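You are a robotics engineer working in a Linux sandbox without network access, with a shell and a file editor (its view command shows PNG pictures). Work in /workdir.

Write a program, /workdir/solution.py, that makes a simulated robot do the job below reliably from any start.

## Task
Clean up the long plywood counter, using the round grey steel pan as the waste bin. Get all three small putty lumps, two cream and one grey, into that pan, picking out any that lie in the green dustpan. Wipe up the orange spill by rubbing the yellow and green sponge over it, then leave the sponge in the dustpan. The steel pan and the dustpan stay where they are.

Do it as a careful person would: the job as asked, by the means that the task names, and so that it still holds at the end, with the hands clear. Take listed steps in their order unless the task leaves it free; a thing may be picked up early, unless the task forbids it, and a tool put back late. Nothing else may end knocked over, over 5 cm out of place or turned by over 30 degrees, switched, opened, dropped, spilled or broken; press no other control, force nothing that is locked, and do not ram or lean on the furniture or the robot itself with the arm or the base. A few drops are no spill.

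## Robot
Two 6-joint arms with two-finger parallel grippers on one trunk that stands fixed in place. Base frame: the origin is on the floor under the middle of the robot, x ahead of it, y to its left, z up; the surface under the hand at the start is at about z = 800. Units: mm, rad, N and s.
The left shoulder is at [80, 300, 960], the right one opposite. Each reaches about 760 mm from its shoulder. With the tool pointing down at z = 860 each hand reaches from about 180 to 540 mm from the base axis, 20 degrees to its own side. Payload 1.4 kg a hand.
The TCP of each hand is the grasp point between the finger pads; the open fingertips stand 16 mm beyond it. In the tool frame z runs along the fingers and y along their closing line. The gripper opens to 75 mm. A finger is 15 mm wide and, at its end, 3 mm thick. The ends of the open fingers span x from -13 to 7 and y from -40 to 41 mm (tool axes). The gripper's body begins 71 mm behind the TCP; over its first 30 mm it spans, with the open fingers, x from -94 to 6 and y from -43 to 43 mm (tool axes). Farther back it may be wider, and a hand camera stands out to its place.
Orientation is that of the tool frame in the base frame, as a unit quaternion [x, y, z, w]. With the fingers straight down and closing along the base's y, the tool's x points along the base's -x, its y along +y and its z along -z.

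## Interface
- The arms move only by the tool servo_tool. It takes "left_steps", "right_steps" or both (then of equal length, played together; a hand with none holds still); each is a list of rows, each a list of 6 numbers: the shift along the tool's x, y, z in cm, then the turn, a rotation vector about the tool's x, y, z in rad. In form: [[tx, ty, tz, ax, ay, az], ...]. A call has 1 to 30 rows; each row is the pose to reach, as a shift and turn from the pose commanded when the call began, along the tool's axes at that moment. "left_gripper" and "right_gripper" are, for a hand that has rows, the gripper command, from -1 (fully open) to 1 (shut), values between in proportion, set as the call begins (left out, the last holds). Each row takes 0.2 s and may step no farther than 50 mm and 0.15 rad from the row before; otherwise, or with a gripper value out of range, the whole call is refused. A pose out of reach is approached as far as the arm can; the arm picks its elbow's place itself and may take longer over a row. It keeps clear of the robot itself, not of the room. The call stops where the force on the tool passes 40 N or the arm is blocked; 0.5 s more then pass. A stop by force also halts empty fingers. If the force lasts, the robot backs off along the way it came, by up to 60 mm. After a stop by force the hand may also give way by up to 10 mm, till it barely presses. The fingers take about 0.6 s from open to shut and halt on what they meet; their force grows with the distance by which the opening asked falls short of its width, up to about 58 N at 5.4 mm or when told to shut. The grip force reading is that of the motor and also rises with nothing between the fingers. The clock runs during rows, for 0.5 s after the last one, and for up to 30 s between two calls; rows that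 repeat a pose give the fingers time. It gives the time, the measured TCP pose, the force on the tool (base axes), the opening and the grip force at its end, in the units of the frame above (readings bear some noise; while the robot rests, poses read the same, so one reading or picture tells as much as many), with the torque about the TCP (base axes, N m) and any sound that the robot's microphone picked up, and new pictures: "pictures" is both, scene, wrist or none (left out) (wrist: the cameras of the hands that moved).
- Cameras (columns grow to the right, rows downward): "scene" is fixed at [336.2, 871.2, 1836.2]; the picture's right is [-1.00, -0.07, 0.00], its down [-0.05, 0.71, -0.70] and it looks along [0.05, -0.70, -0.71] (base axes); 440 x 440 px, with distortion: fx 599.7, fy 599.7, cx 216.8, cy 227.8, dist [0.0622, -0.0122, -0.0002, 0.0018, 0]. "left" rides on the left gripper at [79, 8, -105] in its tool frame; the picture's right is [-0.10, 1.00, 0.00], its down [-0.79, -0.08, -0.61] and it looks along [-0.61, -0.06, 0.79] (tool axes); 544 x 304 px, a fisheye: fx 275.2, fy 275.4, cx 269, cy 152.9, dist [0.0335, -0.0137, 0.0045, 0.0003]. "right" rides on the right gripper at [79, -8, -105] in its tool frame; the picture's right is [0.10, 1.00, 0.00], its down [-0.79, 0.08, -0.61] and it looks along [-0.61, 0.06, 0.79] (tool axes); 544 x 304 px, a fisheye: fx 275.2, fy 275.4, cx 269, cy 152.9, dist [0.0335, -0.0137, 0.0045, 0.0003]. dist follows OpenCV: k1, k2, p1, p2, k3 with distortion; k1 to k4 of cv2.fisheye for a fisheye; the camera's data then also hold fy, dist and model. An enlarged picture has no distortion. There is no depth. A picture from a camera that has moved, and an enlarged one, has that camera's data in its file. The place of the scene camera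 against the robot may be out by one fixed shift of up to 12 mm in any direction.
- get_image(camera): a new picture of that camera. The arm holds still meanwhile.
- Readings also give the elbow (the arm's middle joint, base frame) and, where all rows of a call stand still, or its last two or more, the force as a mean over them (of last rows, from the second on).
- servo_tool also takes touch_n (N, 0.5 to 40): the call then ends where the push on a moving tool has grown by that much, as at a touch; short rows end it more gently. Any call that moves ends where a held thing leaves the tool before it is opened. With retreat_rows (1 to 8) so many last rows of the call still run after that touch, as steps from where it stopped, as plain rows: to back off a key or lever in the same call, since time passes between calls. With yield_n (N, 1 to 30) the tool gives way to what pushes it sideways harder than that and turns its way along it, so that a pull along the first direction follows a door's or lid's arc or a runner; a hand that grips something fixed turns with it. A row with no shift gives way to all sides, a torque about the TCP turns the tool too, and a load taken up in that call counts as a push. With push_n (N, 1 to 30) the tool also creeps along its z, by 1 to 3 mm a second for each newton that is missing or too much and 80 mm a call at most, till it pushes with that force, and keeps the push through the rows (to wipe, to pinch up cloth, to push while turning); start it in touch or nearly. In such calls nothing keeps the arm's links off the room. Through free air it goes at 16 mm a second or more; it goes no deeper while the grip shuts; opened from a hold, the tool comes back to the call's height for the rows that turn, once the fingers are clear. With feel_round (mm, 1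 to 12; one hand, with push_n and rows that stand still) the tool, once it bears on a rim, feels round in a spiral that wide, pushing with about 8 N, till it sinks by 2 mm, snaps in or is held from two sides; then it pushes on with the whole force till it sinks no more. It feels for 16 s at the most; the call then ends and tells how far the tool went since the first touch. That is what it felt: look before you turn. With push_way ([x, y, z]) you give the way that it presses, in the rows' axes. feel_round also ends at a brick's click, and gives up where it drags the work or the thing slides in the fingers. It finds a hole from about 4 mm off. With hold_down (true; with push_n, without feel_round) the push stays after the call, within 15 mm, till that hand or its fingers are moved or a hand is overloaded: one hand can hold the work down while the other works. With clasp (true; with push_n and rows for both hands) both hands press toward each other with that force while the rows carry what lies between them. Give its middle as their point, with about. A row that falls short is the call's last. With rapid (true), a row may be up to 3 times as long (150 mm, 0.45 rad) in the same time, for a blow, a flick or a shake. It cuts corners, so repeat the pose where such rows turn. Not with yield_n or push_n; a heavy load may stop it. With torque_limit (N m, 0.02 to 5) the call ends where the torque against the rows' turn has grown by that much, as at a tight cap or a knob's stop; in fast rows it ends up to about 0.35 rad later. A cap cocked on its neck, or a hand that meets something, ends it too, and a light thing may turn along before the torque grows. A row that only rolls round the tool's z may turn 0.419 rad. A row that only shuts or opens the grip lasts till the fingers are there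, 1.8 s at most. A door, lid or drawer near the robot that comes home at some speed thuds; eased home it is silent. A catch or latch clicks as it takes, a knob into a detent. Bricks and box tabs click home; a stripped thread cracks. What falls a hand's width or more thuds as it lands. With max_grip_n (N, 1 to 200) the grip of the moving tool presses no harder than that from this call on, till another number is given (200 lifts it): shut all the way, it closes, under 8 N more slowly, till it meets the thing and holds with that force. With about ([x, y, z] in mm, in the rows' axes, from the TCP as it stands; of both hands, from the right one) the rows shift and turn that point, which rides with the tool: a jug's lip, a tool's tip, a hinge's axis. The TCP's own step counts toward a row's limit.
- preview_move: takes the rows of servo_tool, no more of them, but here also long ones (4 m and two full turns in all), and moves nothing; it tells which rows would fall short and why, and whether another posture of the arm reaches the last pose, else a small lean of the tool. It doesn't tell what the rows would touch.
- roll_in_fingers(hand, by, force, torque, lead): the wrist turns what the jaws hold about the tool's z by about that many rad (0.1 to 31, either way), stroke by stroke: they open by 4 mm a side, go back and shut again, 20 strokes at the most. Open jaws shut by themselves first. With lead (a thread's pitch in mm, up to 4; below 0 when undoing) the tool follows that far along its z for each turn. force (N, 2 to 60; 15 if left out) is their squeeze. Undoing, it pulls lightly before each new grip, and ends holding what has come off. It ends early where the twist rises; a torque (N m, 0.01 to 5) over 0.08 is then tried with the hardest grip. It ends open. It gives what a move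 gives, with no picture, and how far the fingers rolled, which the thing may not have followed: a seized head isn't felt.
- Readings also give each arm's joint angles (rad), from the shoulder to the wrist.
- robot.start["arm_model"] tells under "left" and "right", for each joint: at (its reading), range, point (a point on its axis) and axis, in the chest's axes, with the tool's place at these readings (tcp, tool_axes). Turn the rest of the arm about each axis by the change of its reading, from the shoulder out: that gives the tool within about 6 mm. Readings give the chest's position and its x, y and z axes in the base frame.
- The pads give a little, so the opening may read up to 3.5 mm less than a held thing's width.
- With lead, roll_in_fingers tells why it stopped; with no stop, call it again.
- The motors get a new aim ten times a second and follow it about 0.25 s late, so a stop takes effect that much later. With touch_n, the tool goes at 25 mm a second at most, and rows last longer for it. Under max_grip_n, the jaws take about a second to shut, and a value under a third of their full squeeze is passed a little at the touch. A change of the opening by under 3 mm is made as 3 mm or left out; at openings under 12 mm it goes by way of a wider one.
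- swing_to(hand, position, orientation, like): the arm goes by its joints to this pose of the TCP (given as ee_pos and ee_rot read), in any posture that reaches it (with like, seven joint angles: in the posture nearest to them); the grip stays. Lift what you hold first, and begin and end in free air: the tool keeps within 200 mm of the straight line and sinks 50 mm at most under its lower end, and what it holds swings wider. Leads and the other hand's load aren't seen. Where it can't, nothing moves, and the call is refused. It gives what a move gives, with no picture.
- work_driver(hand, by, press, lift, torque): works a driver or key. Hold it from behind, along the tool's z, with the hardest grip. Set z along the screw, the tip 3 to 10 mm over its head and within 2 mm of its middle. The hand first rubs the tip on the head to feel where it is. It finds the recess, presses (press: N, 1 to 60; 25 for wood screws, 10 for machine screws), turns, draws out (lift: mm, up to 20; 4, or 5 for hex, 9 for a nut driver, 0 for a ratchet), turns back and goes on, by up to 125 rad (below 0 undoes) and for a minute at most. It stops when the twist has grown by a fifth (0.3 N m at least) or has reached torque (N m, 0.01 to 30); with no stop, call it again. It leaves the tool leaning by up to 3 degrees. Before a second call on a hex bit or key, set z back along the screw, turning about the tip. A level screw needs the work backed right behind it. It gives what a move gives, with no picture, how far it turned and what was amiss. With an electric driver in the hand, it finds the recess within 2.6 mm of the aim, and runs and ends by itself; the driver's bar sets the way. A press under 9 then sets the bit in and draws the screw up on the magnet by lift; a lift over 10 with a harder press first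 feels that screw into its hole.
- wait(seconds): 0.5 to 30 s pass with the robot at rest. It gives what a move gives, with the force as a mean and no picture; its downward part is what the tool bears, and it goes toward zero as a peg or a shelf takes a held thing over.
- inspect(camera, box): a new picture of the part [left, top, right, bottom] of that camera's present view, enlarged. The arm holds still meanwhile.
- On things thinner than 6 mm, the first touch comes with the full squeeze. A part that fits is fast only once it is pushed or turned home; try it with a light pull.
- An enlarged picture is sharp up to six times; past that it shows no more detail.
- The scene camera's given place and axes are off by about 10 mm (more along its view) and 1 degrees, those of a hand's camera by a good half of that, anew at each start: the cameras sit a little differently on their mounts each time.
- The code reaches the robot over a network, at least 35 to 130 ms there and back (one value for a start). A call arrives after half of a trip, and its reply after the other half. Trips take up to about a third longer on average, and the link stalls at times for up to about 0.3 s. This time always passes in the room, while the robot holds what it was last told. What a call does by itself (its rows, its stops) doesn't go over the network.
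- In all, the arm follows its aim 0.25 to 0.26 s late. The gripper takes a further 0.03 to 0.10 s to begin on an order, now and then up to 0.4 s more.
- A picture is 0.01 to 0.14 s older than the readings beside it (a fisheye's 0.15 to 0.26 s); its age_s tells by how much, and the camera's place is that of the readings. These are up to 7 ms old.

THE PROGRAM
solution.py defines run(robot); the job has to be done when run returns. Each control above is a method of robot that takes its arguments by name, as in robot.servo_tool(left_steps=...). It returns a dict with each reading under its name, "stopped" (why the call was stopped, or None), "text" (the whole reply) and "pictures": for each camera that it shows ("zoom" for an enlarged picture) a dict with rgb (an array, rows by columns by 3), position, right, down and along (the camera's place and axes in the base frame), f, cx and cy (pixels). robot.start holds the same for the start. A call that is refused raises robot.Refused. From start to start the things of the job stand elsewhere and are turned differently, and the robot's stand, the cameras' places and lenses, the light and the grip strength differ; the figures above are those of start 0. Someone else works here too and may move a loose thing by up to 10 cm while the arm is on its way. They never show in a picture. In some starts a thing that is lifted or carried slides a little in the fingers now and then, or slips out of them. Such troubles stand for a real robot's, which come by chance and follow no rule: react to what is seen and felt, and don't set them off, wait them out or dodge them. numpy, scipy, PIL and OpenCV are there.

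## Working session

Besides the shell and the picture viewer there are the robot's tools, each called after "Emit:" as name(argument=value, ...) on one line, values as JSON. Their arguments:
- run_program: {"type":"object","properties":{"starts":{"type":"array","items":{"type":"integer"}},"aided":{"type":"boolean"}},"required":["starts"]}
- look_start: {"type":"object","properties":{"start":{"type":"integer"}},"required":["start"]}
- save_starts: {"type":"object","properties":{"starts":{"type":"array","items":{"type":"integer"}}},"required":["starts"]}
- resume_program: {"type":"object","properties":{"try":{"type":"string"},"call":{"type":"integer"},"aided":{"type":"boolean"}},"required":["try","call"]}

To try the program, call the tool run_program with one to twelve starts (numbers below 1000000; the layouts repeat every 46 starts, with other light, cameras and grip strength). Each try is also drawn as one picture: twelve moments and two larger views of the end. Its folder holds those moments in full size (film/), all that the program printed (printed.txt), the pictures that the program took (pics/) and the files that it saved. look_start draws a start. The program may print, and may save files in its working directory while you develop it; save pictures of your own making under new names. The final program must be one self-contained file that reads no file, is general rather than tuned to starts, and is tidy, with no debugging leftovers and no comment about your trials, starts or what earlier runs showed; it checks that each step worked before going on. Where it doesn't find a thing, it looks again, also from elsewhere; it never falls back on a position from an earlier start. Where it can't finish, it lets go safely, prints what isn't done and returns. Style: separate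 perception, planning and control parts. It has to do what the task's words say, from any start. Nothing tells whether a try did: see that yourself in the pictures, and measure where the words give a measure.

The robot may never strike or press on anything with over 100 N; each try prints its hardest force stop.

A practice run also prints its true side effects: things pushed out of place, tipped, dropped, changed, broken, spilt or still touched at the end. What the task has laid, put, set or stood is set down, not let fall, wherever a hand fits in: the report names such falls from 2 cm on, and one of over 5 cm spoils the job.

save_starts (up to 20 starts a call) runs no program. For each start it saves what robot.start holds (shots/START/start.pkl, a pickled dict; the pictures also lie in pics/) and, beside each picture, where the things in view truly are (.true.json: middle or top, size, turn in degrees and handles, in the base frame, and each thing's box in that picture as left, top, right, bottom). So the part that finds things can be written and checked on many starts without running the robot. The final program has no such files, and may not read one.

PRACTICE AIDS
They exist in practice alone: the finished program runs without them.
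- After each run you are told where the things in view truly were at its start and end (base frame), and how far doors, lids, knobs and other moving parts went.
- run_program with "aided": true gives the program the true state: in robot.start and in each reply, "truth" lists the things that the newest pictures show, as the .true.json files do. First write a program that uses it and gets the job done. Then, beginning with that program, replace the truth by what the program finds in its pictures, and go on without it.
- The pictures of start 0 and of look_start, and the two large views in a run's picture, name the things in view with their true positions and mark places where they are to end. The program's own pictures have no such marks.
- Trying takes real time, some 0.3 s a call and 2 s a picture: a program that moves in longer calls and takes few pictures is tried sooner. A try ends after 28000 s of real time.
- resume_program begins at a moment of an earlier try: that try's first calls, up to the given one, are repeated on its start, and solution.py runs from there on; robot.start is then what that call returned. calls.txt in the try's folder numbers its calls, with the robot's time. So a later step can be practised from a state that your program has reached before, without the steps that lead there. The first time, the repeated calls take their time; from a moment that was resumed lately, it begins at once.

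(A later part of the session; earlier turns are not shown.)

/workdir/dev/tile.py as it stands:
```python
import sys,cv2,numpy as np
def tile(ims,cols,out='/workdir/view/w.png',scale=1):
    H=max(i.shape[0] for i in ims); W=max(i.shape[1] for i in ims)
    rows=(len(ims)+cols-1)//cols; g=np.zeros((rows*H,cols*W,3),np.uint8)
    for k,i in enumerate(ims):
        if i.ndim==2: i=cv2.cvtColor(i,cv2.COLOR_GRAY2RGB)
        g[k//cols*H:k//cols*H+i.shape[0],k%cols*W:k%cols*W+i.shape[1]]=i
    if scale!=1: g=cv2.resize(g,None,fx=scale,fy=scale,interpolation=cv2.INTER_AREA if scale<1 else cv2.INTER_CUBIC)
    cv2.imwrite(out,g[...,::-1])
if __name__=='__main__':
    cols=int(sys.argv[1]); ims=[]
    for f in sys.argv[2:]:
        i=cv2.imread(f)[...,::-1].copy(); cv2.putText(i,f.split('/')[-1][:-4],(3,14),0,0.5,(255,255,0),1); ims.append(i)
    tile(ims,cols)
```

Emit:
run_program(starts=[0,7], aided=true)

```text
start 0: the program ran to its end; ended at 55 s after 71 calls; force stops 0; side effects: sponge was laid on the spill, not wiped over it; picture: runs/007_start0/film.png
truly, at the start (base frame, mm): putty lump middle [550.0, -270.0, 818.0], turned -90.0 degrees; drip pan middle [617.0, 20.0, 825.0], turned 158.0 degrees; putty lump middle [484.0, 295.0, 810.0], turned 60.0 degrees; putty lump middle [394.0, 182.0, 807.0], turned -145.0 degrees; sponge middle [397.0, -42.0, 816.0]; dustpan middle [512.0, -270.0, 832.0], turned 0.0 degrees; disc sander switch middle [476.0, 530.0, 871.0], slid to -0.0 (shut 0.0, open 12.0); disc sander middle [473.0, 536.0, 856.0], turned -58.0 degrees; masonry bit middle [770.0, 199.0, 805.0], turned -82.0 degrees
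truly, at the end (base frame, mm): putty lump middle [550.0, -270.0, 818.0], turned -90.0 degrees; drip pan middle [617.0, 20.0, 825.0], turned 158.0 degrees; putty lump middle [484.0, 295.0, 810.0], turned 60.0 degrees; putty lump middle [394.0, 182.0, 807.0], turned -145.0 degrees; sponge middle [397.0, -42.0, 816.0]; dustpan middle [512.0, -270.0, 832.0], turned 0.0 degrees; disc sander switch middle [476.0, 530.0, 871.0], slid to -0.0 (shut 0.0, open 12.0); disc sander middle [473.0, 536.0, 856.0], turned -58.0 degrees
truly, parts that move: disc sander switch slides from 0 (shut) to 12 (open) mm: -0 at the start, -0 to -0 on the way, -0 at the end
[5.3, -0.3, 1.8] gap 4.5  []
t2.7 right [ 330. -330.  990.] q3 1.61 err [ 3.   0.9 -2.2] [-0.2  0.2 -0.1] F [6.6, 0.3, 1.4] gap 4.5  []
t5.9 left [480. 330. 990.] q3 1.20 err [-4.1  1.6  1.8] [ 0.2  0.3 -0.1] F [-9.7, 0.1, -3.4] gap 4.5  []
t5.9 right [ 480. -330.  990.] q3 1.20 err [-3.  -1.8  0.2] [-0.4  0.9 -0.2] F [-6.4, -0.1, -3.4] gap 4.5  []
t9.5 left [480. 150. 990.] q3 1.07 err [-0.5  1.2  1.5] [-0.3 -0.  -0.2] F [-5.4, 2.1, -2.8] gap 4.5  []
t9.5 right [ 480. -150.  990.] q3 1.07 err [-1.  -0.4  2.2] [ 0.3 -0.   0.2] F [-2.7, -1.0, -0.8] gap 4.5  []
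t13.0 left [330. 130. 990.] q3 1.40 err [ 3.8  0.5 -2.4] [0.3 0.2 0. ] F [-2.2, 2.0, -1.3] gap 4.5  []
t13.0 right [ 330. -130.  990.] q3 1.40 err [ 4.6 -1.2 -1.3] [-0.5 -0.5  0.3] F [4.6, 1.7, 1.4] gap 4.5  []
t17.3 left [300. 400. 990.] q3 1.67 err [0.7 0.2 0.2] [0.3 0.7 0.3] F [4.1, 1.2, 1.3] gap 4.5  []
t20.8 right [617.  20. 930.] q3 0.47 err [ 0.9 -1.4  4. ] [ 0.4 -0.3 -0.5] F [8.9, 3.5, 1.1] gap 4.5  []
   cam z [956.4 958.5 958.8 959.1 958.3 956.9]
t23.0 right [617.  20. 910.] q3 0.63 err [-2.8 -2.2 -2.1] [-0.1  0.6 -0.4] F [-12.1, -7.3, -3.2] gap 4.5  []
   cam z [927.  929.6 929.7 929.7]
t26.8 right [ 400. -150.  950.] q3 1.23 err [ 0.9  1.  -4.3] [-0.3  0.2  0.5] F [-0.1, 1.5, -1.4] gap 4.5  []
t30.4 right [617.  20. 930.] q3 1.06 err [ 0.3 -2.1  3.9] [ 0.3 -0.  -0.3] F [5.1, 1.7, 1.5] gap 4.5  []
   cam z [928.4 928.4 928.2 928.3 928.3 928.3]
t32.8 right [617.  20. 910.] q3 1.12 err [ 1.2 -1.7  9.3] [ 0.5 -0.5 -0.4] F [0.0, 0.7, 1.9] gap 4.5  []
   cam z [912.6 912.5 912.5 912.5]
t36.9 right [ 400. -150.  950.] q3 1.23 err [ 0.4  1.5 -4.4] [-0.3  0.1  0.5] F [3.6, 2.2, 0.3] gap 4.5  []
t40.7 right [700.  10. 920.] q3 0.50 err [-1.3 -2.6 -1.1] [-0.2  1.1 -0.5] F [0.1, -0.5, 0.7] gap 4.5  []
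   cam z [904.4 905.2 904.5 904.5 904.5 904.6]
t43.1 right [700.  10. 900.] q3 0.60 err [-1.8 -2.5  2.8] [ 0.   0.6 -0.4] F [-16.9, -8.5, -0.1] gap 4.5  []
   cam z [880.9 881.5 881.6 881.6]
t47.6 right [ 400. -150.  950.] q3 1.23 err [ 0.7  1.  -3.3] [-0.3  0.1  0.5] F [-2.4, -0.7, -1.3] gap 4.5  []
t49.7 right [ 500. -100.  900.] q3 1.19 err [-2.7 -2.5  1.7] [ 0.1  0.6 -0.4] F [-6.2, -4.5, -1.4] gap 4.5  []
   cam z [974.1 974.1 974.1 974.1 974.1 974.1]
t51.9 right [ 500. -100.  880.] q3 1.25 err [ 1.7 -0.6  6.4] [ 0.5 -0.4 -0.3] F [-5.0, -1.5, 0.9] gap 4.5  []
   cam z [956.7 956.7 956.7 956.7]
t54.5 right [ 400. -150.  950.] q3 1.23 err [ 0.9 -0.4 -5.1] [-0.3  0.3  0.7] F [7.0, 3.4, 1.7] gap 4.5  []

start 7: the program ran to its end; ended at 51 s after 71 calls; force stops 0; side effects: sponge was laid on the spill, not wiped over it; picture: runs/007_start7/film.png
truly, at the start (base frame, mm): putty lump middle [500.0, -320.0, 818.0], turned -90.0 degrees; drip pan middle [566.0, -30.0, 825.0], turned 23.0 degrees; putty lump middle [450.0, 240.0, 810.0], turned -106.0 degrees; putty lump middle [348.0, 187.0, 807.0], turned 56.0 degrees; sponge middle [368.0, -109.0, 816.0]; dustpan middle [462.0, -320.0, 832.0], turned 0.0 degrees; disc sander switch middle [426.0, 480.0, 871.0], slid to -0.0 (shut 0.0, open 12.0); disc sander middle [423.0, 486.0, 856.0], turned -58.0 degrees; masonry bit middle [720.0, 149.0, 805.0], turned -82.0 degrees
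truly, at the end (base frame, mm): putty lump middle [500.0, -320.0, 818.0], turned -90.0 degrees; drip pan middle [566.0, -30.0, 825.0], turned 23.0 degrees; putty lump middle [450.0, 240.0, 810.0], turned -106.0 degrees; putty lump middle [348.0, 187.0, 807.0], turned 56.0 degrees; sponge middle [368.0, -109.0, 816.0]; dustpan middle [462.0, -320.0, 832.0], turned 0.0 degrees; disc sander switch middle [426.0, 480.0, 871.0], slid to -0.0 (shut 0.0, open 12.0); disc sander middle [423.0, 486.0, 856.0], turned -58.0 degrees; chalk line reel middle [373.0, 745.0, 813.0], turned -80.0 degrees
truly, parts that move: disc sander switch slides from 0 (shut) to 12 (open) mm: -0 at the start, -0 to -0 on the way, -0 at the end
F [5.1, -1.0, 2.7] gap 4.2  []
t3.9 right [ 330. -330.  990.] q3 1.61 err [ 1.2 -0.5 -2.5] [0.2 0.3 0.1] F [2.7, -1.8, 1.8] gap 2.8  []
t6.9 left [480. 330. 990.] q3 1.20 err [-3.6  0.   1.8] [ 0.3  0.4 -0.2] F [-6.1, 0.2, -3.0] gap 4.2  []
t6.9 right [ 480. -330.  990.] q3 1.20 err [-3.2 -2.   2. ] [-0.4  0.2 -0.2] F [-7.7, 1.1, -3.3] gap 2.8  []
t10.2 left [480. 150. 990.] q3 1.07 err [-1.1  1.4  1.4] [-0.3 -0.  -0.4] F [-5.9, 3.1, -3.9] gap 4.2  []
t10.2 right [ 480. -150.  990.] q3 1.07 err [-1.1 -1.5  3.6] [0.5 0.1 0.3] F [-7.8, -4.0, -3.1] gap 2.8  []
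t13.3 left [330. 130. 990.] q3 1.40 err [ 2.7  0.4 -2.2] [ 0.3 -0.1 -0.2] F [2.5, -0.8, -0.6] gap 4.2  []
t13.3 right [ 330. -130.  990.] q3 1.40 err [ 2.4 -0.9 -3.7] [-0.5  0.1  0.3] F [3.4, 1.6, 1.3] gap 2.8  []
t17.3 left [300. 400. 990.] q3 1.67 err [ 1.3  0.2 -0.1] [0.5 0.5 0. ] F [3.8, 1.1, 0.0] gap 4.2  []
t20.8 right [617.  20. 930.] q3 0.47 err [-1.2 -1.5  5.4] [ 0.2 -0.3 -0.3] F [-12.1, -6.9, -2.2] gap 2.8  []
   cam z [951.9 952.  952.  952.1 952.1 952.1]
t22.5 right [617.  20. 910.] q3 0.63 err [ -3.   -1.5 -13.2] [-0.6  1.4 -0.3] F [5.3, 2.6, 0.2] gap 2.8  []
   cam z [917.9 918.  918.  918. ]
t25.9 right [ 400. -150.  950.] q3 1.23 err [ 1.2  1.7 -4.5] [-0.2  0.2  0.7] F [5.3, 2.8, 1.0] gap 2.8  []
t29.5 right [617.  20. 930.] q3 1.06 err [-0.1 -3.6  4.7] [ 0.1 -0.1 -0.3] F [-9.7, -6.0, -0.7] gap 2.8  []
   cam z [929.6 929.6 929.7 929.7 929.7 929.7]
t31.2 right [617.  20. 910.] q3 1.12 err [ 1.6 -1.8 10. ] [ 0.4 -0.5 -0.3] F [0.1, -1.1, 2.2] gap 2.8  []
   cam z [913.6 913.6 913.6 913.6]
t35.0 right [ 400. -150.  950.] q3 1.23 err [ 0.1  2.2 -5.2] [-0.3  0.5  0.6] F [4.1, 1.6, -0.5] gap 2.8  []
t38.8 right [700.  10. 920.] q3 0.50 err [-0.8 -2.8  3.6] [ 0.   0.3 -0.3] F [-7.8, -3.0, -0.3] gap 2.8  []
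   cam z [903.3 903.3 903.3 903.3 903.3 903.3]
t40.5 right [700.  10. 900.] q3 0.60 err [ 0.2 -1.7 -3.7] [-0.1  0.4 -0.4] F [8.7, 3.4, 1.0] gap 2.8  []
   cam z [876. 876. 876. 876.]
t44.5 right [ 400. -150.  950.] q3 1.23 err [ 1.6  2.4 -4.7] [-0.1  0.2  0.6] F [5.6, 2.7, 1.4] gap 2.8  []
t46.5 right [ 500. -100.  900.] q3 1.19 err [-2.8 -2.3  3. ] [ 0.3  0.1 -0.4] F [-8.5, -4.8, -1.7] gap 2.8  []
   cam z [973.9 973.5 973.5 973.6 973.6 973.6]
t48.2 right [ 500. -100.  880.] q3 1.25 err [1.3 0.3 6.8] [ 0.5 -0.6 -0.3] F [-0.1, -1.3, 1.4] gap 2.8  []
   cam z [956.5 956.5 956.5 956.5]
t50.5 right [ 400. -150.  950.] q3 1.23 err [ 0.2  0.8 -5.4] [-0.3  0.3  0.5] F [-1.5, 0.6, -1.5] gap 2.8  []
```

```bash
cd /workdir; (cat src/a_geometry.py; echo SWING=False; echo 'def print(*a): pass'; cat dev/e4.py) > solution.py
```

```text
(no output)
```

Emit:
run_program(starts=[1,5,12,13,14,15,18,20,28,29,34,43], aided=true)

```text
start 1: the program ran to its end; ended at 14 s after 18 calls; force stops 0; side effects: sponge was laid on the spill, not wiped over it; picture: runs/008_start1/film.png
truly, at the start (base frame, mm): putty lump middle [500.0, -270.0, 818.0], turned -90.0 degrees; drip pan middle [631.0, -29.0, 825.0], turned -41.0 degrees; putty lump middle [568.0, 174.0, 810.0], turned 95.0 degrees; putty lump middle [413.0, 212.0, 807.0], turned 48.0 degrees; sponge middle [363.0, -62.0, 816.0]; dustpan middle [462.0, -270.0, 832.0], turned 0.0 degrees; disc sander switch middle [426.0, 530.0, 871.0], slid to -0.0 (shut 0.0, open 12.0); disc sander middle [423.0, 536.0, 856.0], turned -58.0 degrees; masonry bit middle [720.0, 199.0, 805.0], turned -82.0 degrees
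truly, at the end (base frame, mm): putty lump middle [500.0, -270.0, 818.0], turned -90.0 degrees; drip pan middle [631.0, -29.0, 825.0], turned -41.0 degrees; putty lump middle [568.0, 174.0, 810.0], turned 95.0 degrees; putty lump middle [413.0, 212.0, 807.0], turned 48.0 degrees; sponge middle [363.0, -62.0, 816.0]; dustpan middle [462.0, -270.0, 832.0], turned 0.0 degrees; disc sander switch middle [426.0, 530.0, 871.0], slid to -0.0 (shut 0.0, open 12.0); disc sander middle [423.0, 536.0, 856.0], turned -58.0 degrees; masonry bit middle [720.0, 199.0, 805.0], turned -82.0 degrees
truly, parts that move: disc sander switch slides from 0 (shut) to 12 (open) mm: -0 at the start, -0 to -0 on the way, -0 at the end

start 5: the program ran to its end; ended at 14 s after 18 calls; force stops 0; side effects: sponge was laid on the spill, not wiped over it; picture: runs/008_start5/film.png
truly, at the start (base frame, mm): putty lump middle [550.0, -220.0, 818.0], turned -90.0 degrees; drip pan middle [631.0, 45.0, 825.0], turned -19.0 degrees; putty lump middle [608.0, 277.0, 810.0], turned -139.0 degrees; putty lump middle [491.0, 385.0, 807.0], turned -123.0 degrees; sponge middle [406.0, 2.0, 816.0]; dustpan middle [512.0, -220.0, 832.0], turned 0.0 degrees; disc sander switch middle [476.0, 580.0, 871.0], slid to -0.0 (shut 0.0, open 12.0); disc sander middle [473.0, 586.0, 856.0], turned -58.0 degrees; masonry bit middle [770.0, 249.0, 805.0], turned -82.0 degrees
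truly, at the end (base frame, mm): putty lump middle [550.0, -220.0, 818.0], turned -90.0 degrees; drip pan middle [631.0, 45.0, 825.0], turned -19.0 degrees; putty lump middle [608.0, 277.0, 810.0], turned -139.0 degrees; putty lump middle [491.0, 385.0, 807.0], turned -123.0 degrees; sponge middle [406.0, 2.0, 816.0]; dustpan middle [512.0, -220.0, 832.0], turned 0.0 degrees
truly, parts that move: disc sander switch slides from 0 (shut) to 12 (open) mm: -0 at the start, -0 to -0 on the way, -0 at the end

start 12: the program ran to its end; ended at 13 s after 18 calls; force stops 0; side effects: sponge was laid on the spill, not wiped over it; picture: runs/008_start12/film.png
truly, at the start (base frame, mm): putty lump middle [550.0, -270.0, 818.0], turned -90.0 degrees; drip pan middle [628.0, 8.0, 825.0], turned -114.0 degrees; putty lump middle [547.0, 177.0, 810.0], turned 80.0 degrees; putty lump middle [499.0, 333.0, 807.0], turned 79.0 degrees; sponge middle [396.0, -78.0, 816.0]; dustpan middle [512.0, -270.0, 832.0], turned 0.0 degrees; disc sander switch middle [476.0, 530.0, 871.0], slid to -0.0 (shut 0.0, open 12.0); disc sander middle [473.0, 536.0, 856.0], turned -58.0 degrees; masonry bit middle [770.0, 199.0, 805.0], turned -82.0 degrees
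truly, at the end (base frame, mm): putty lump middle [550.0, -270.0, 818.0], turned -90.0 degrees; drip pan middle [628.0, 8.0, 825.0], turned -114.0 degrees; putty lump middle [547.0, 177.0, 810.0], turned 80.0 degrees; putty lump middle [499.0, 333.0, 807.0], turned 79.0 degrees; sponge middle [396.0, -78.0, 816.0]; dustpan middle [512.0, -270.0, 832.0], turned 0.0 degrees; disc sander switch middle [476.0, 530.0, 871.0], slid to -0.0 (shut 0.0, open 12.0); disc sander middle [473.0, 536.0, 856.0], turned -58.0 degrees
truly, parts that move: disc sander switch slides from 0 (shut) to 12 (open) mm: -0 at the start, -0 to -0 on the way, -0 at the end

start 13: the program ran to its end; ended at 14 s after 18 calls; force stops 0; side effects: sponge was laid on the spill, not wiped over it; picture: runs/008_start13/film.png
truly, at the start (base frame, mm): putty lump middle [550.0, -270.0, 818.0], turned -90.0 degrees; drip pan middle [682.0, -7.0, 825.0], turned 37.0 degrees; putty lump middle [547.0, 185.0, 810.0], turned 172.0 degrees; putty lump middle [476.0, 200.0, 807.0], turned -126.0 degrees; sponge middle [473.0, -67.0, 816.0]; dustpan middle [512.0, -270.0, 832.0], turned 0.0 degrees; disc sander switch middle [476.0, 530.0, 871.0], slid to -0.0 (shut 0.0, open 12.0); disc sander middle [473.0, 536.0, 856.0], turned -58.0 degrees; masonry bit middle [770.0, 199.0, 805.0], turned -82.0 degrees
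truly, at the end (base frame, mm): putty lump middle [550.0, -270.0, 818.0], turned -90.0 degrees; drip pan middle [682.0, -7.0, 825.0], turned 37.0 degrees; putty lump middle [547.0, 185.0, 810.0], turned 172.0 degrees; putty lump middle [476.0, 200.0, 807.0], turned -126.0 degrees; sponge middle [473.0, -67.0, 816.0]; dustpan middle [512.0, -270.0, 832.0], turned 0.0 degrees; disc sander switch middle [476.0, 530.0, 871.0], slid to -0.0 (shut 0.0, open 12.0); disc sander middle [473.0, 536.0, 856.0], turned -58.0 degrees
truly, parts that move: disc sander switch slides from 0 (shut) to 12 (open) mm: -0 at the start, -0 to -0 on the way, -0 at the end

start 14: the program ran to its end; ended at 13 s after 18 calls; force stops 0; side effects: sponge was laid on the spill, not wiped over it; picture: runs/008_start14/film.png
truly, at the start (base frame, mm): putty lump middle [500.0, -220.0, 818.0], turned -90.0 degrees; drip pan middle [567.0, 6.0, 825.0], turned 99.0 degrees; putty lump middle [580.0, 286.0, 810.0], turned 13.0 degrees; putty lump middle [409.0, 305.0, 807.0], turned 7.0 degrees; sponge middle [350.0, -22.0, 816.0]; dustpan middle [462.0, -220.0, 832.0], turned 0.0 degrees; disc sander switch middle [426.0, 580.0, 871.0], slid to -0.0 (shut 0.0, open 12.0); disc sander middle [423.0, 586.0, 856.0], turned -58.0 degrees; masonry bit middle [720.0, 249.0, 805.0], turned -82.0 degrees
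truly, at the end (base frame, mm): putty lump middle [500.0, -220.0, 818.0], turned -90.0 degrees; drip pan middle [567.0, 6.0, 825.0], turned 99.0 degrees; putty lump middle [580.0, 286.0, 810.0], turned 13.0 degrees; putty lump middle [409.0, 305.0, 807.0], turned 7.0 degrees; sponge middle [350.0, -22.0, 816.0]; dustpan middle [462.0, -220.0, 832.0], turned 0.0 degrees; masonry bit middle [720.0, 249.0, 805.0], turned -82.0 degrees
truly, parts that move: disc sander switch slides from 0 (shut) to 12 (open) mm: -0 at the start, -0 to -0 on the way, -0 at the end

start 15: the program ran to its end; ended at 16 s after 18 calls; force stops 0; side effects: sponge was laid on the spill, not wiped over it; picture: runs/008_start15/film.png
truly, at the start (base frame, mm): putty lump middle [500.0, -320.0, 818.0], turned -90.0 degrees; drip pan middle [611.0, -33.0, 825.0], turned 5.0 degrees; putty lump middle [505.0, 128.0, 810.0], turned -86.0 degrees; putty lump middle [359.0, 132.0, 807.0], turned -163.0 degrees; sponge middle [464.0, -126.0, 816.0]; dustpan middle [462.0, -320.0, 832.0], turned 0.0 degrees; disc sander switch middle [426.0, 480.0, 871.0], slid to -0.0 (shut 0.0, open 12.0); disc sander middle [423.0, 486.0, 856.0], turned -58.0 degrees; masonry bit middle [720.0, 149.0, 805.0], turned -82.0 degrees
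truly, at the end (base frame, mm): putty lump middle [500.0, -320.0, 818.0], turned -90.0 degrees; drip pan middle [611.0, -33.0, 825.0], turned 5.0 degrees; putty lump middle [505.0, 128.0, 810.0], turned -86.0 degrees; putty lump middle [359.0, 132.0, 807.0], turned -163.0 degrees; sponge middle [464.0, -126.0, 816.0]; dustpan middle [462.0, -320.0, 832.0], turned 0.0 degrees; disc sander switch middle [426.0, 480.0, 871.0], slid to -0.0 (shut 0.0, open 12.0); disc sander middle [423.0, 486.0, 856.0], turned -58.0 degrees; masonry bit middle [720.0, 149.0, 805.0], turned -82.0 degrees
truly, parts that move: disc sander switch slides from 0 (shut) to 12 (open) mm: -0 at the start, -0 to -0 on the way, -0 at the end

start 18: the program ran to its end; ended at 14 s after 18 calls; force stops 0; side effects: sponge was laid on the spill, not wiped over it; picture: runs/008_start18/film.png
truly, at the start (base frame, mm): putty lump middle [450.0, -320.0, 818.0], turned -90.0 degrees; drip pan middle [580.0, -77.0, 825.0], turned -27.0 degrees; putty lump middle [471.0, 157.0, 810.0], turned 103.0 degrees; putty lump middle [374.0, 180.0, 807.0], turned -178.0 degrees; sponge middle [300.0, -115.0, 816.0]; dustpan middle [412.0, -320.0, 832.0], turned 0.0 degrees; disc sander switch middle [376.0, 480.0, 871.0], slid to -0.0 (shut 0.0, open 12.0); disc sander middle [373.0, 486.0, 856.0], turned -58.0 degrees; masonry bit middle [670.0, 149.0, 805.0], turned -82.0 degrees
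truly, at the end (base frame, mm): putty lump middle [450.0, -320.0, 818.0], turned -90.0 degrees; drip pan middle [580.0, -77.0, 825.0], turned -27.0 degrees; putty lump middle [471.0, 157.0, 810.0], turned 103.0 degrees; putty lump middle [374.0, 180.0, 807.0], turned -178.0 degrees; sponge middle [300.0, -115.0, 816.0]; dustpan middle [412.0, -320.0, 832.0], turned 0.0 degrees; disc sander switch middle [376.0, 480.0, 871.0], slid to -0.0 (shut 0.0, open 12.0); disc sander middle [373.0, 486.0, 856.0], turned -58.0 degrees; masonry bit middle [670.0, 149.0, 805.0], turned -82.0 degrees
truly, parts that move: disc sander switch slides from 0 (shut) to 12 (open) mm: -0 at the start, -0 to -0 on the way, -0 at the end

start 20: the program ran to its end; ended at 14 s after 18 calls; force stops 0; side effects: sponge was laid on the spill, not wiped over it; picture: runs/008_start20/film.png
truly, at the start (base frame, mm): putty lump middle [450.0, -269.0, 818.0], turned -91.0 degrees; drip pan middle [584.0, 27.0, 825.0], turned -100.0 degrees; putty lump middle [492.0, 184.0, 810.0], turned -84.0 degrees; putty lump middle [378.0, 247.0, 807.0], turned 91.0 degrees; sponge middle [341.0, -61.0, 816.0]; dustpan middle [412.0, -268.0, 832.0], turned -1.0 degrees; disc sander switch middle [376.0, 530.0, 871.0], slid to -0.0 (shut 0.0, open 12.0); disc sander middle [373.0, 536.0, 856.0], turned -58.0 degrees; masonry bit middle [670.0, 199.0, 805.0], turned -82.0 degrees
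truly, at the end (base frame, mm): putty lump middle [450.0, -269.0, 818.0], turned -91.0 degrees; drip pan middle [584.0, 27.0, 825.0], turned -100.0 degrees; putty lump middle [492.0, 184.0, 810.0], turned -84.0 degrees; putty lump middle [378.0, 247.0, 807.0], turned 91.0 degrees; sponge middle [341.0, -61.0, 816.0]; dustpan middle [412.0, -268.0, 832.0], turned -1.0 degrees; masonry bit middle [670.0, 199.0, 805.0], turned -82.0 degrees; disc sander switch middle [376.0, 530.0, 871.0], slid to -0.0 (shut 0.0, open 12.0); disc sander middle [373.0, 536.0, 856.0], turned -58.0 degrees
truly, parts that move: disc sander switch slides from 0 (shut) to 12 (open) mm: -0 at the start, -0 to -0 on the way, -0 at the end

start 28: the program ran to its end; ended at 14 s after 18 calls; force stops 0; side effects: sponge was laid on the spill, not wiped over it; picture: runs/008_start28/film.png
truly, at the start (base frame, mm): putty lump middle [451.0, -269.0, 818.0], turned -91.0 degrees; drip pan middle [516.0, -19.0, 825.0], turned -58.0 degrees; putty lump middle [486.0, 285.0, 810.0], turned -60.0 degrees; putty lump middle [427.0, 176.0, 807.0], turned 72.0 degrees; sponge middle [298.0, -67.0, 816.0]; dustpan middle [413.0, -269.0, 832.0], turned -1.0 degrees; disc sander switch middle [376.0, 530.0, 871.0], slid to -0.0 (shut 0.0, open 12.0); disc sander middle [373.0, 536.0, 856.0], turned -58.0 degrees; masonry bit middle [670.0, 199.0, 805.0], turned -82.0 degrees
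truly, at the end (base frame, mm): putty lump middle [451.0, -269.0, 818.0], turned -91.0 degrees; drip pan middle [516.0, -19.0, 825.0], turned -58.0 degrees; putty lump middle [486.0, 285.0, 810.0], turned -60.0 degrees; putty lump middle [427.0, 176.0, 807.0], turned 72.0 degrees; sponge middle [298.0, -67.0, 816.0]; dustpan middle [413.0, -269.0, 832.0], turned -1.0 degrees; masonry bit middle [670.0, 199.0, 805.0], turned -82.0 degrees; disc sander switch middle [376.0, 530.0, 871.0], slid to -0.0 (shut 0.0, open 12.0); disc sander middle [373.0, 536.0, 856.0], turned -58.0 degrees
truly, parts that move: disc sander switch slides from 0 (shut) to 12 (open) mm: -0 at the start, -0 to -0 on the way, -0 at the end

start 29: the program ran to its end; ended at 14 s after 18 calls; force stops 0; side effects: sponge was laid on the spill, not wiped over it; picture: runs/008_start29/film.png
truly, at the start (base frame, mm): putty lump middle [500.0, -270.0, 818.0], turned -90.0 degrees; drip pan middle [586.0, -21.0, 825.0], turned -70.0 degrees; putty lump middle [437.0, 237.0, 810.0], turned -21.0 degrees; putty lump middle [504.0, 233.0, 807.0], turned 39.0 degrees; sponge middle [354.0, -86.0, 816.0]; dustpan middle [462.0, -270.0, 832.0], turned 0.0 degrees; disc sander switch middle [426.0, 530.0, 871.0], slid to -0.0 (shut 0.0, open 12.0); disc sander middle [423.0, 536.0, 856.0], turned -58.0 degrees; masonry bit middle [720.0, 199.0, 805.0], turned -82.0 degrees
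truly, at the end (base frame, mm): putty lump middle [500.0, -270.0, 818.0], turned -90.0 degrees; drip pan middle [586.0, -21.0, 825.0], turned -70.0 degrees; putty lump middle [437.0, 237.0, 810.0], turned -21.0 degrees; putty lump middle [504.0, 233.0, 807.0], turned 39.0 degrees; sponge middle [354.0, -86.0, 816.0]; dustpan middle [462.0, -270.0, 832.0], turned 0.0 degrees; disc sander switch middle [426.0, 530.0, 871.0], slid to -0.0 (shut 0.0, open 12.0); masonry bit middle [720.0, 199.0, 805.0], turned -82.0 degrees; disc sander middle [423.0, 536.0, 856.0], turned -58.0 degrees
truly, parts that move: disc sander switch slides from 0 (shut) to 12 (open) mm: -0 at the start, -0 to -0 on the way, -0 at the end

start 34: the program ran to its end; ended at 14 s after 18 calls; force stops 0; side effects: sponge was laid on the spill, not wiped over it; picture: runs/008_start34/film.png
truly, at the start (base frame, mm): putty lump middle [550.0, -220.0, 818.0], turned -90.0 degrees; drip pan middle [699.0, 3.0, 825.0], turned 105.0 degrees; putty lump middle [559.0, 155.0, 810.0], turned -148.0 degrees; putty lump middle [475.0, 364.0, 807.0], turned -156.0 degrees; sponge middle [530.0, -19.0, 816.0]; dustpan middle [512.0, -220.0, 832.0], turned 0.0 degrees; disc sander switch middle [476.0, 580.0, 871.0], slid to -0.0 (shut 0.0, open 12.0); disc sander middle [473.0, 586.0, 856.0], turned -58.0 degrees; masonry bit middle [770.0, 249.0, 805.0], turned -82.0 degrees
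truly, at the end (base frame, mm): putty lump middle [550.0, -220.0, 818.0], turned -90.0 degrees; drip pan middle [699.0, 3.0, 825.0], turned 105.0 degrees; putty lump middle [559.0, 155.0, 810.0], turned -148.0 degrees; putty lump middle [475.0, 364.0, 807.0], turned -156.0 degrees; sponge middle [530.0, -19.0, 816.0]; dustpan middle [512.0, -220.0, 832.0], turned 0.0 degrees
truly, parts that move: disc sander switch slides from 0 (shut) to 12 (open) mm: -0 at the start, -0 to -0 on the way, -0 at the end

start 43: the program ran to its end; ended at 15 s after 18 calls; force stops 0; side effects: sponge was laid on the spill, not wiped over it; picture: runs/008_start43/film.png
truly, at the start (base frame, mm): putty lump middle [550.0, -270.0, 818.0], turned -90.0 degrees; drip pan middle [700.0, 9.0, 825.0], turned 164.0 degrees; putty lump middle [653.0, 161.0, 810.0], turned -60.0 degrees; putty lump middle [579.0, 161.0, 807.0], turned 68.0 degrees; sponge middle [457.0, -57.0, 816.0]; dustpan middle [512.0, -270.0, 832.0], turned 0.0 degrees; disc sander switch middle [476.0, 530.0, 871.0], slid to -0.0 (shut 0.0, open 12.0); disc sander middle [473.0, 536.0, 856.0], turned -58.0 degrees; masonry bit middle [770.0, 199.0, 805.0], turned -82.0 degrees
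truly, at the end (base frame, mm): putty lump middle [550.0, -270.0, 818.0], turned -90.0 degrees; drip pan middle [700.0, 9.0, 825.0], turned 164.0 degrees; putty lump middle [653.0, 161.0, 810.0], turned -60.0 degrees; putty lump middle [579.0, 161.0, 807.0], turned 68.0 degrees; sponge middle [457.0, -57.0, 816.0]; dustpan middle [512.0, -270.0, 832.0], turned 0.0 degrees; disc sander switch middle [476.0, 530.0, 871.0], slid to -0.0 (shut 0.0, open 12.0)
truly, parts that move: disc sander switch slides from 0 (shut) to 12 (open) mm: -0 at the start, -0 to -0 on the way, -0 at the end
```

```bash
cd /workdir; df -h /workdir | tail -1; du -sh runs; P=runs/008_start34/pics; python3 dev/tile.py 3 $(ls $P/*_left.png | tail -5) $(ls $P/*_right.png | tail -4)
```

```text
/dev/vda        252G  1.8G   80G   3% /
296M	runs
```

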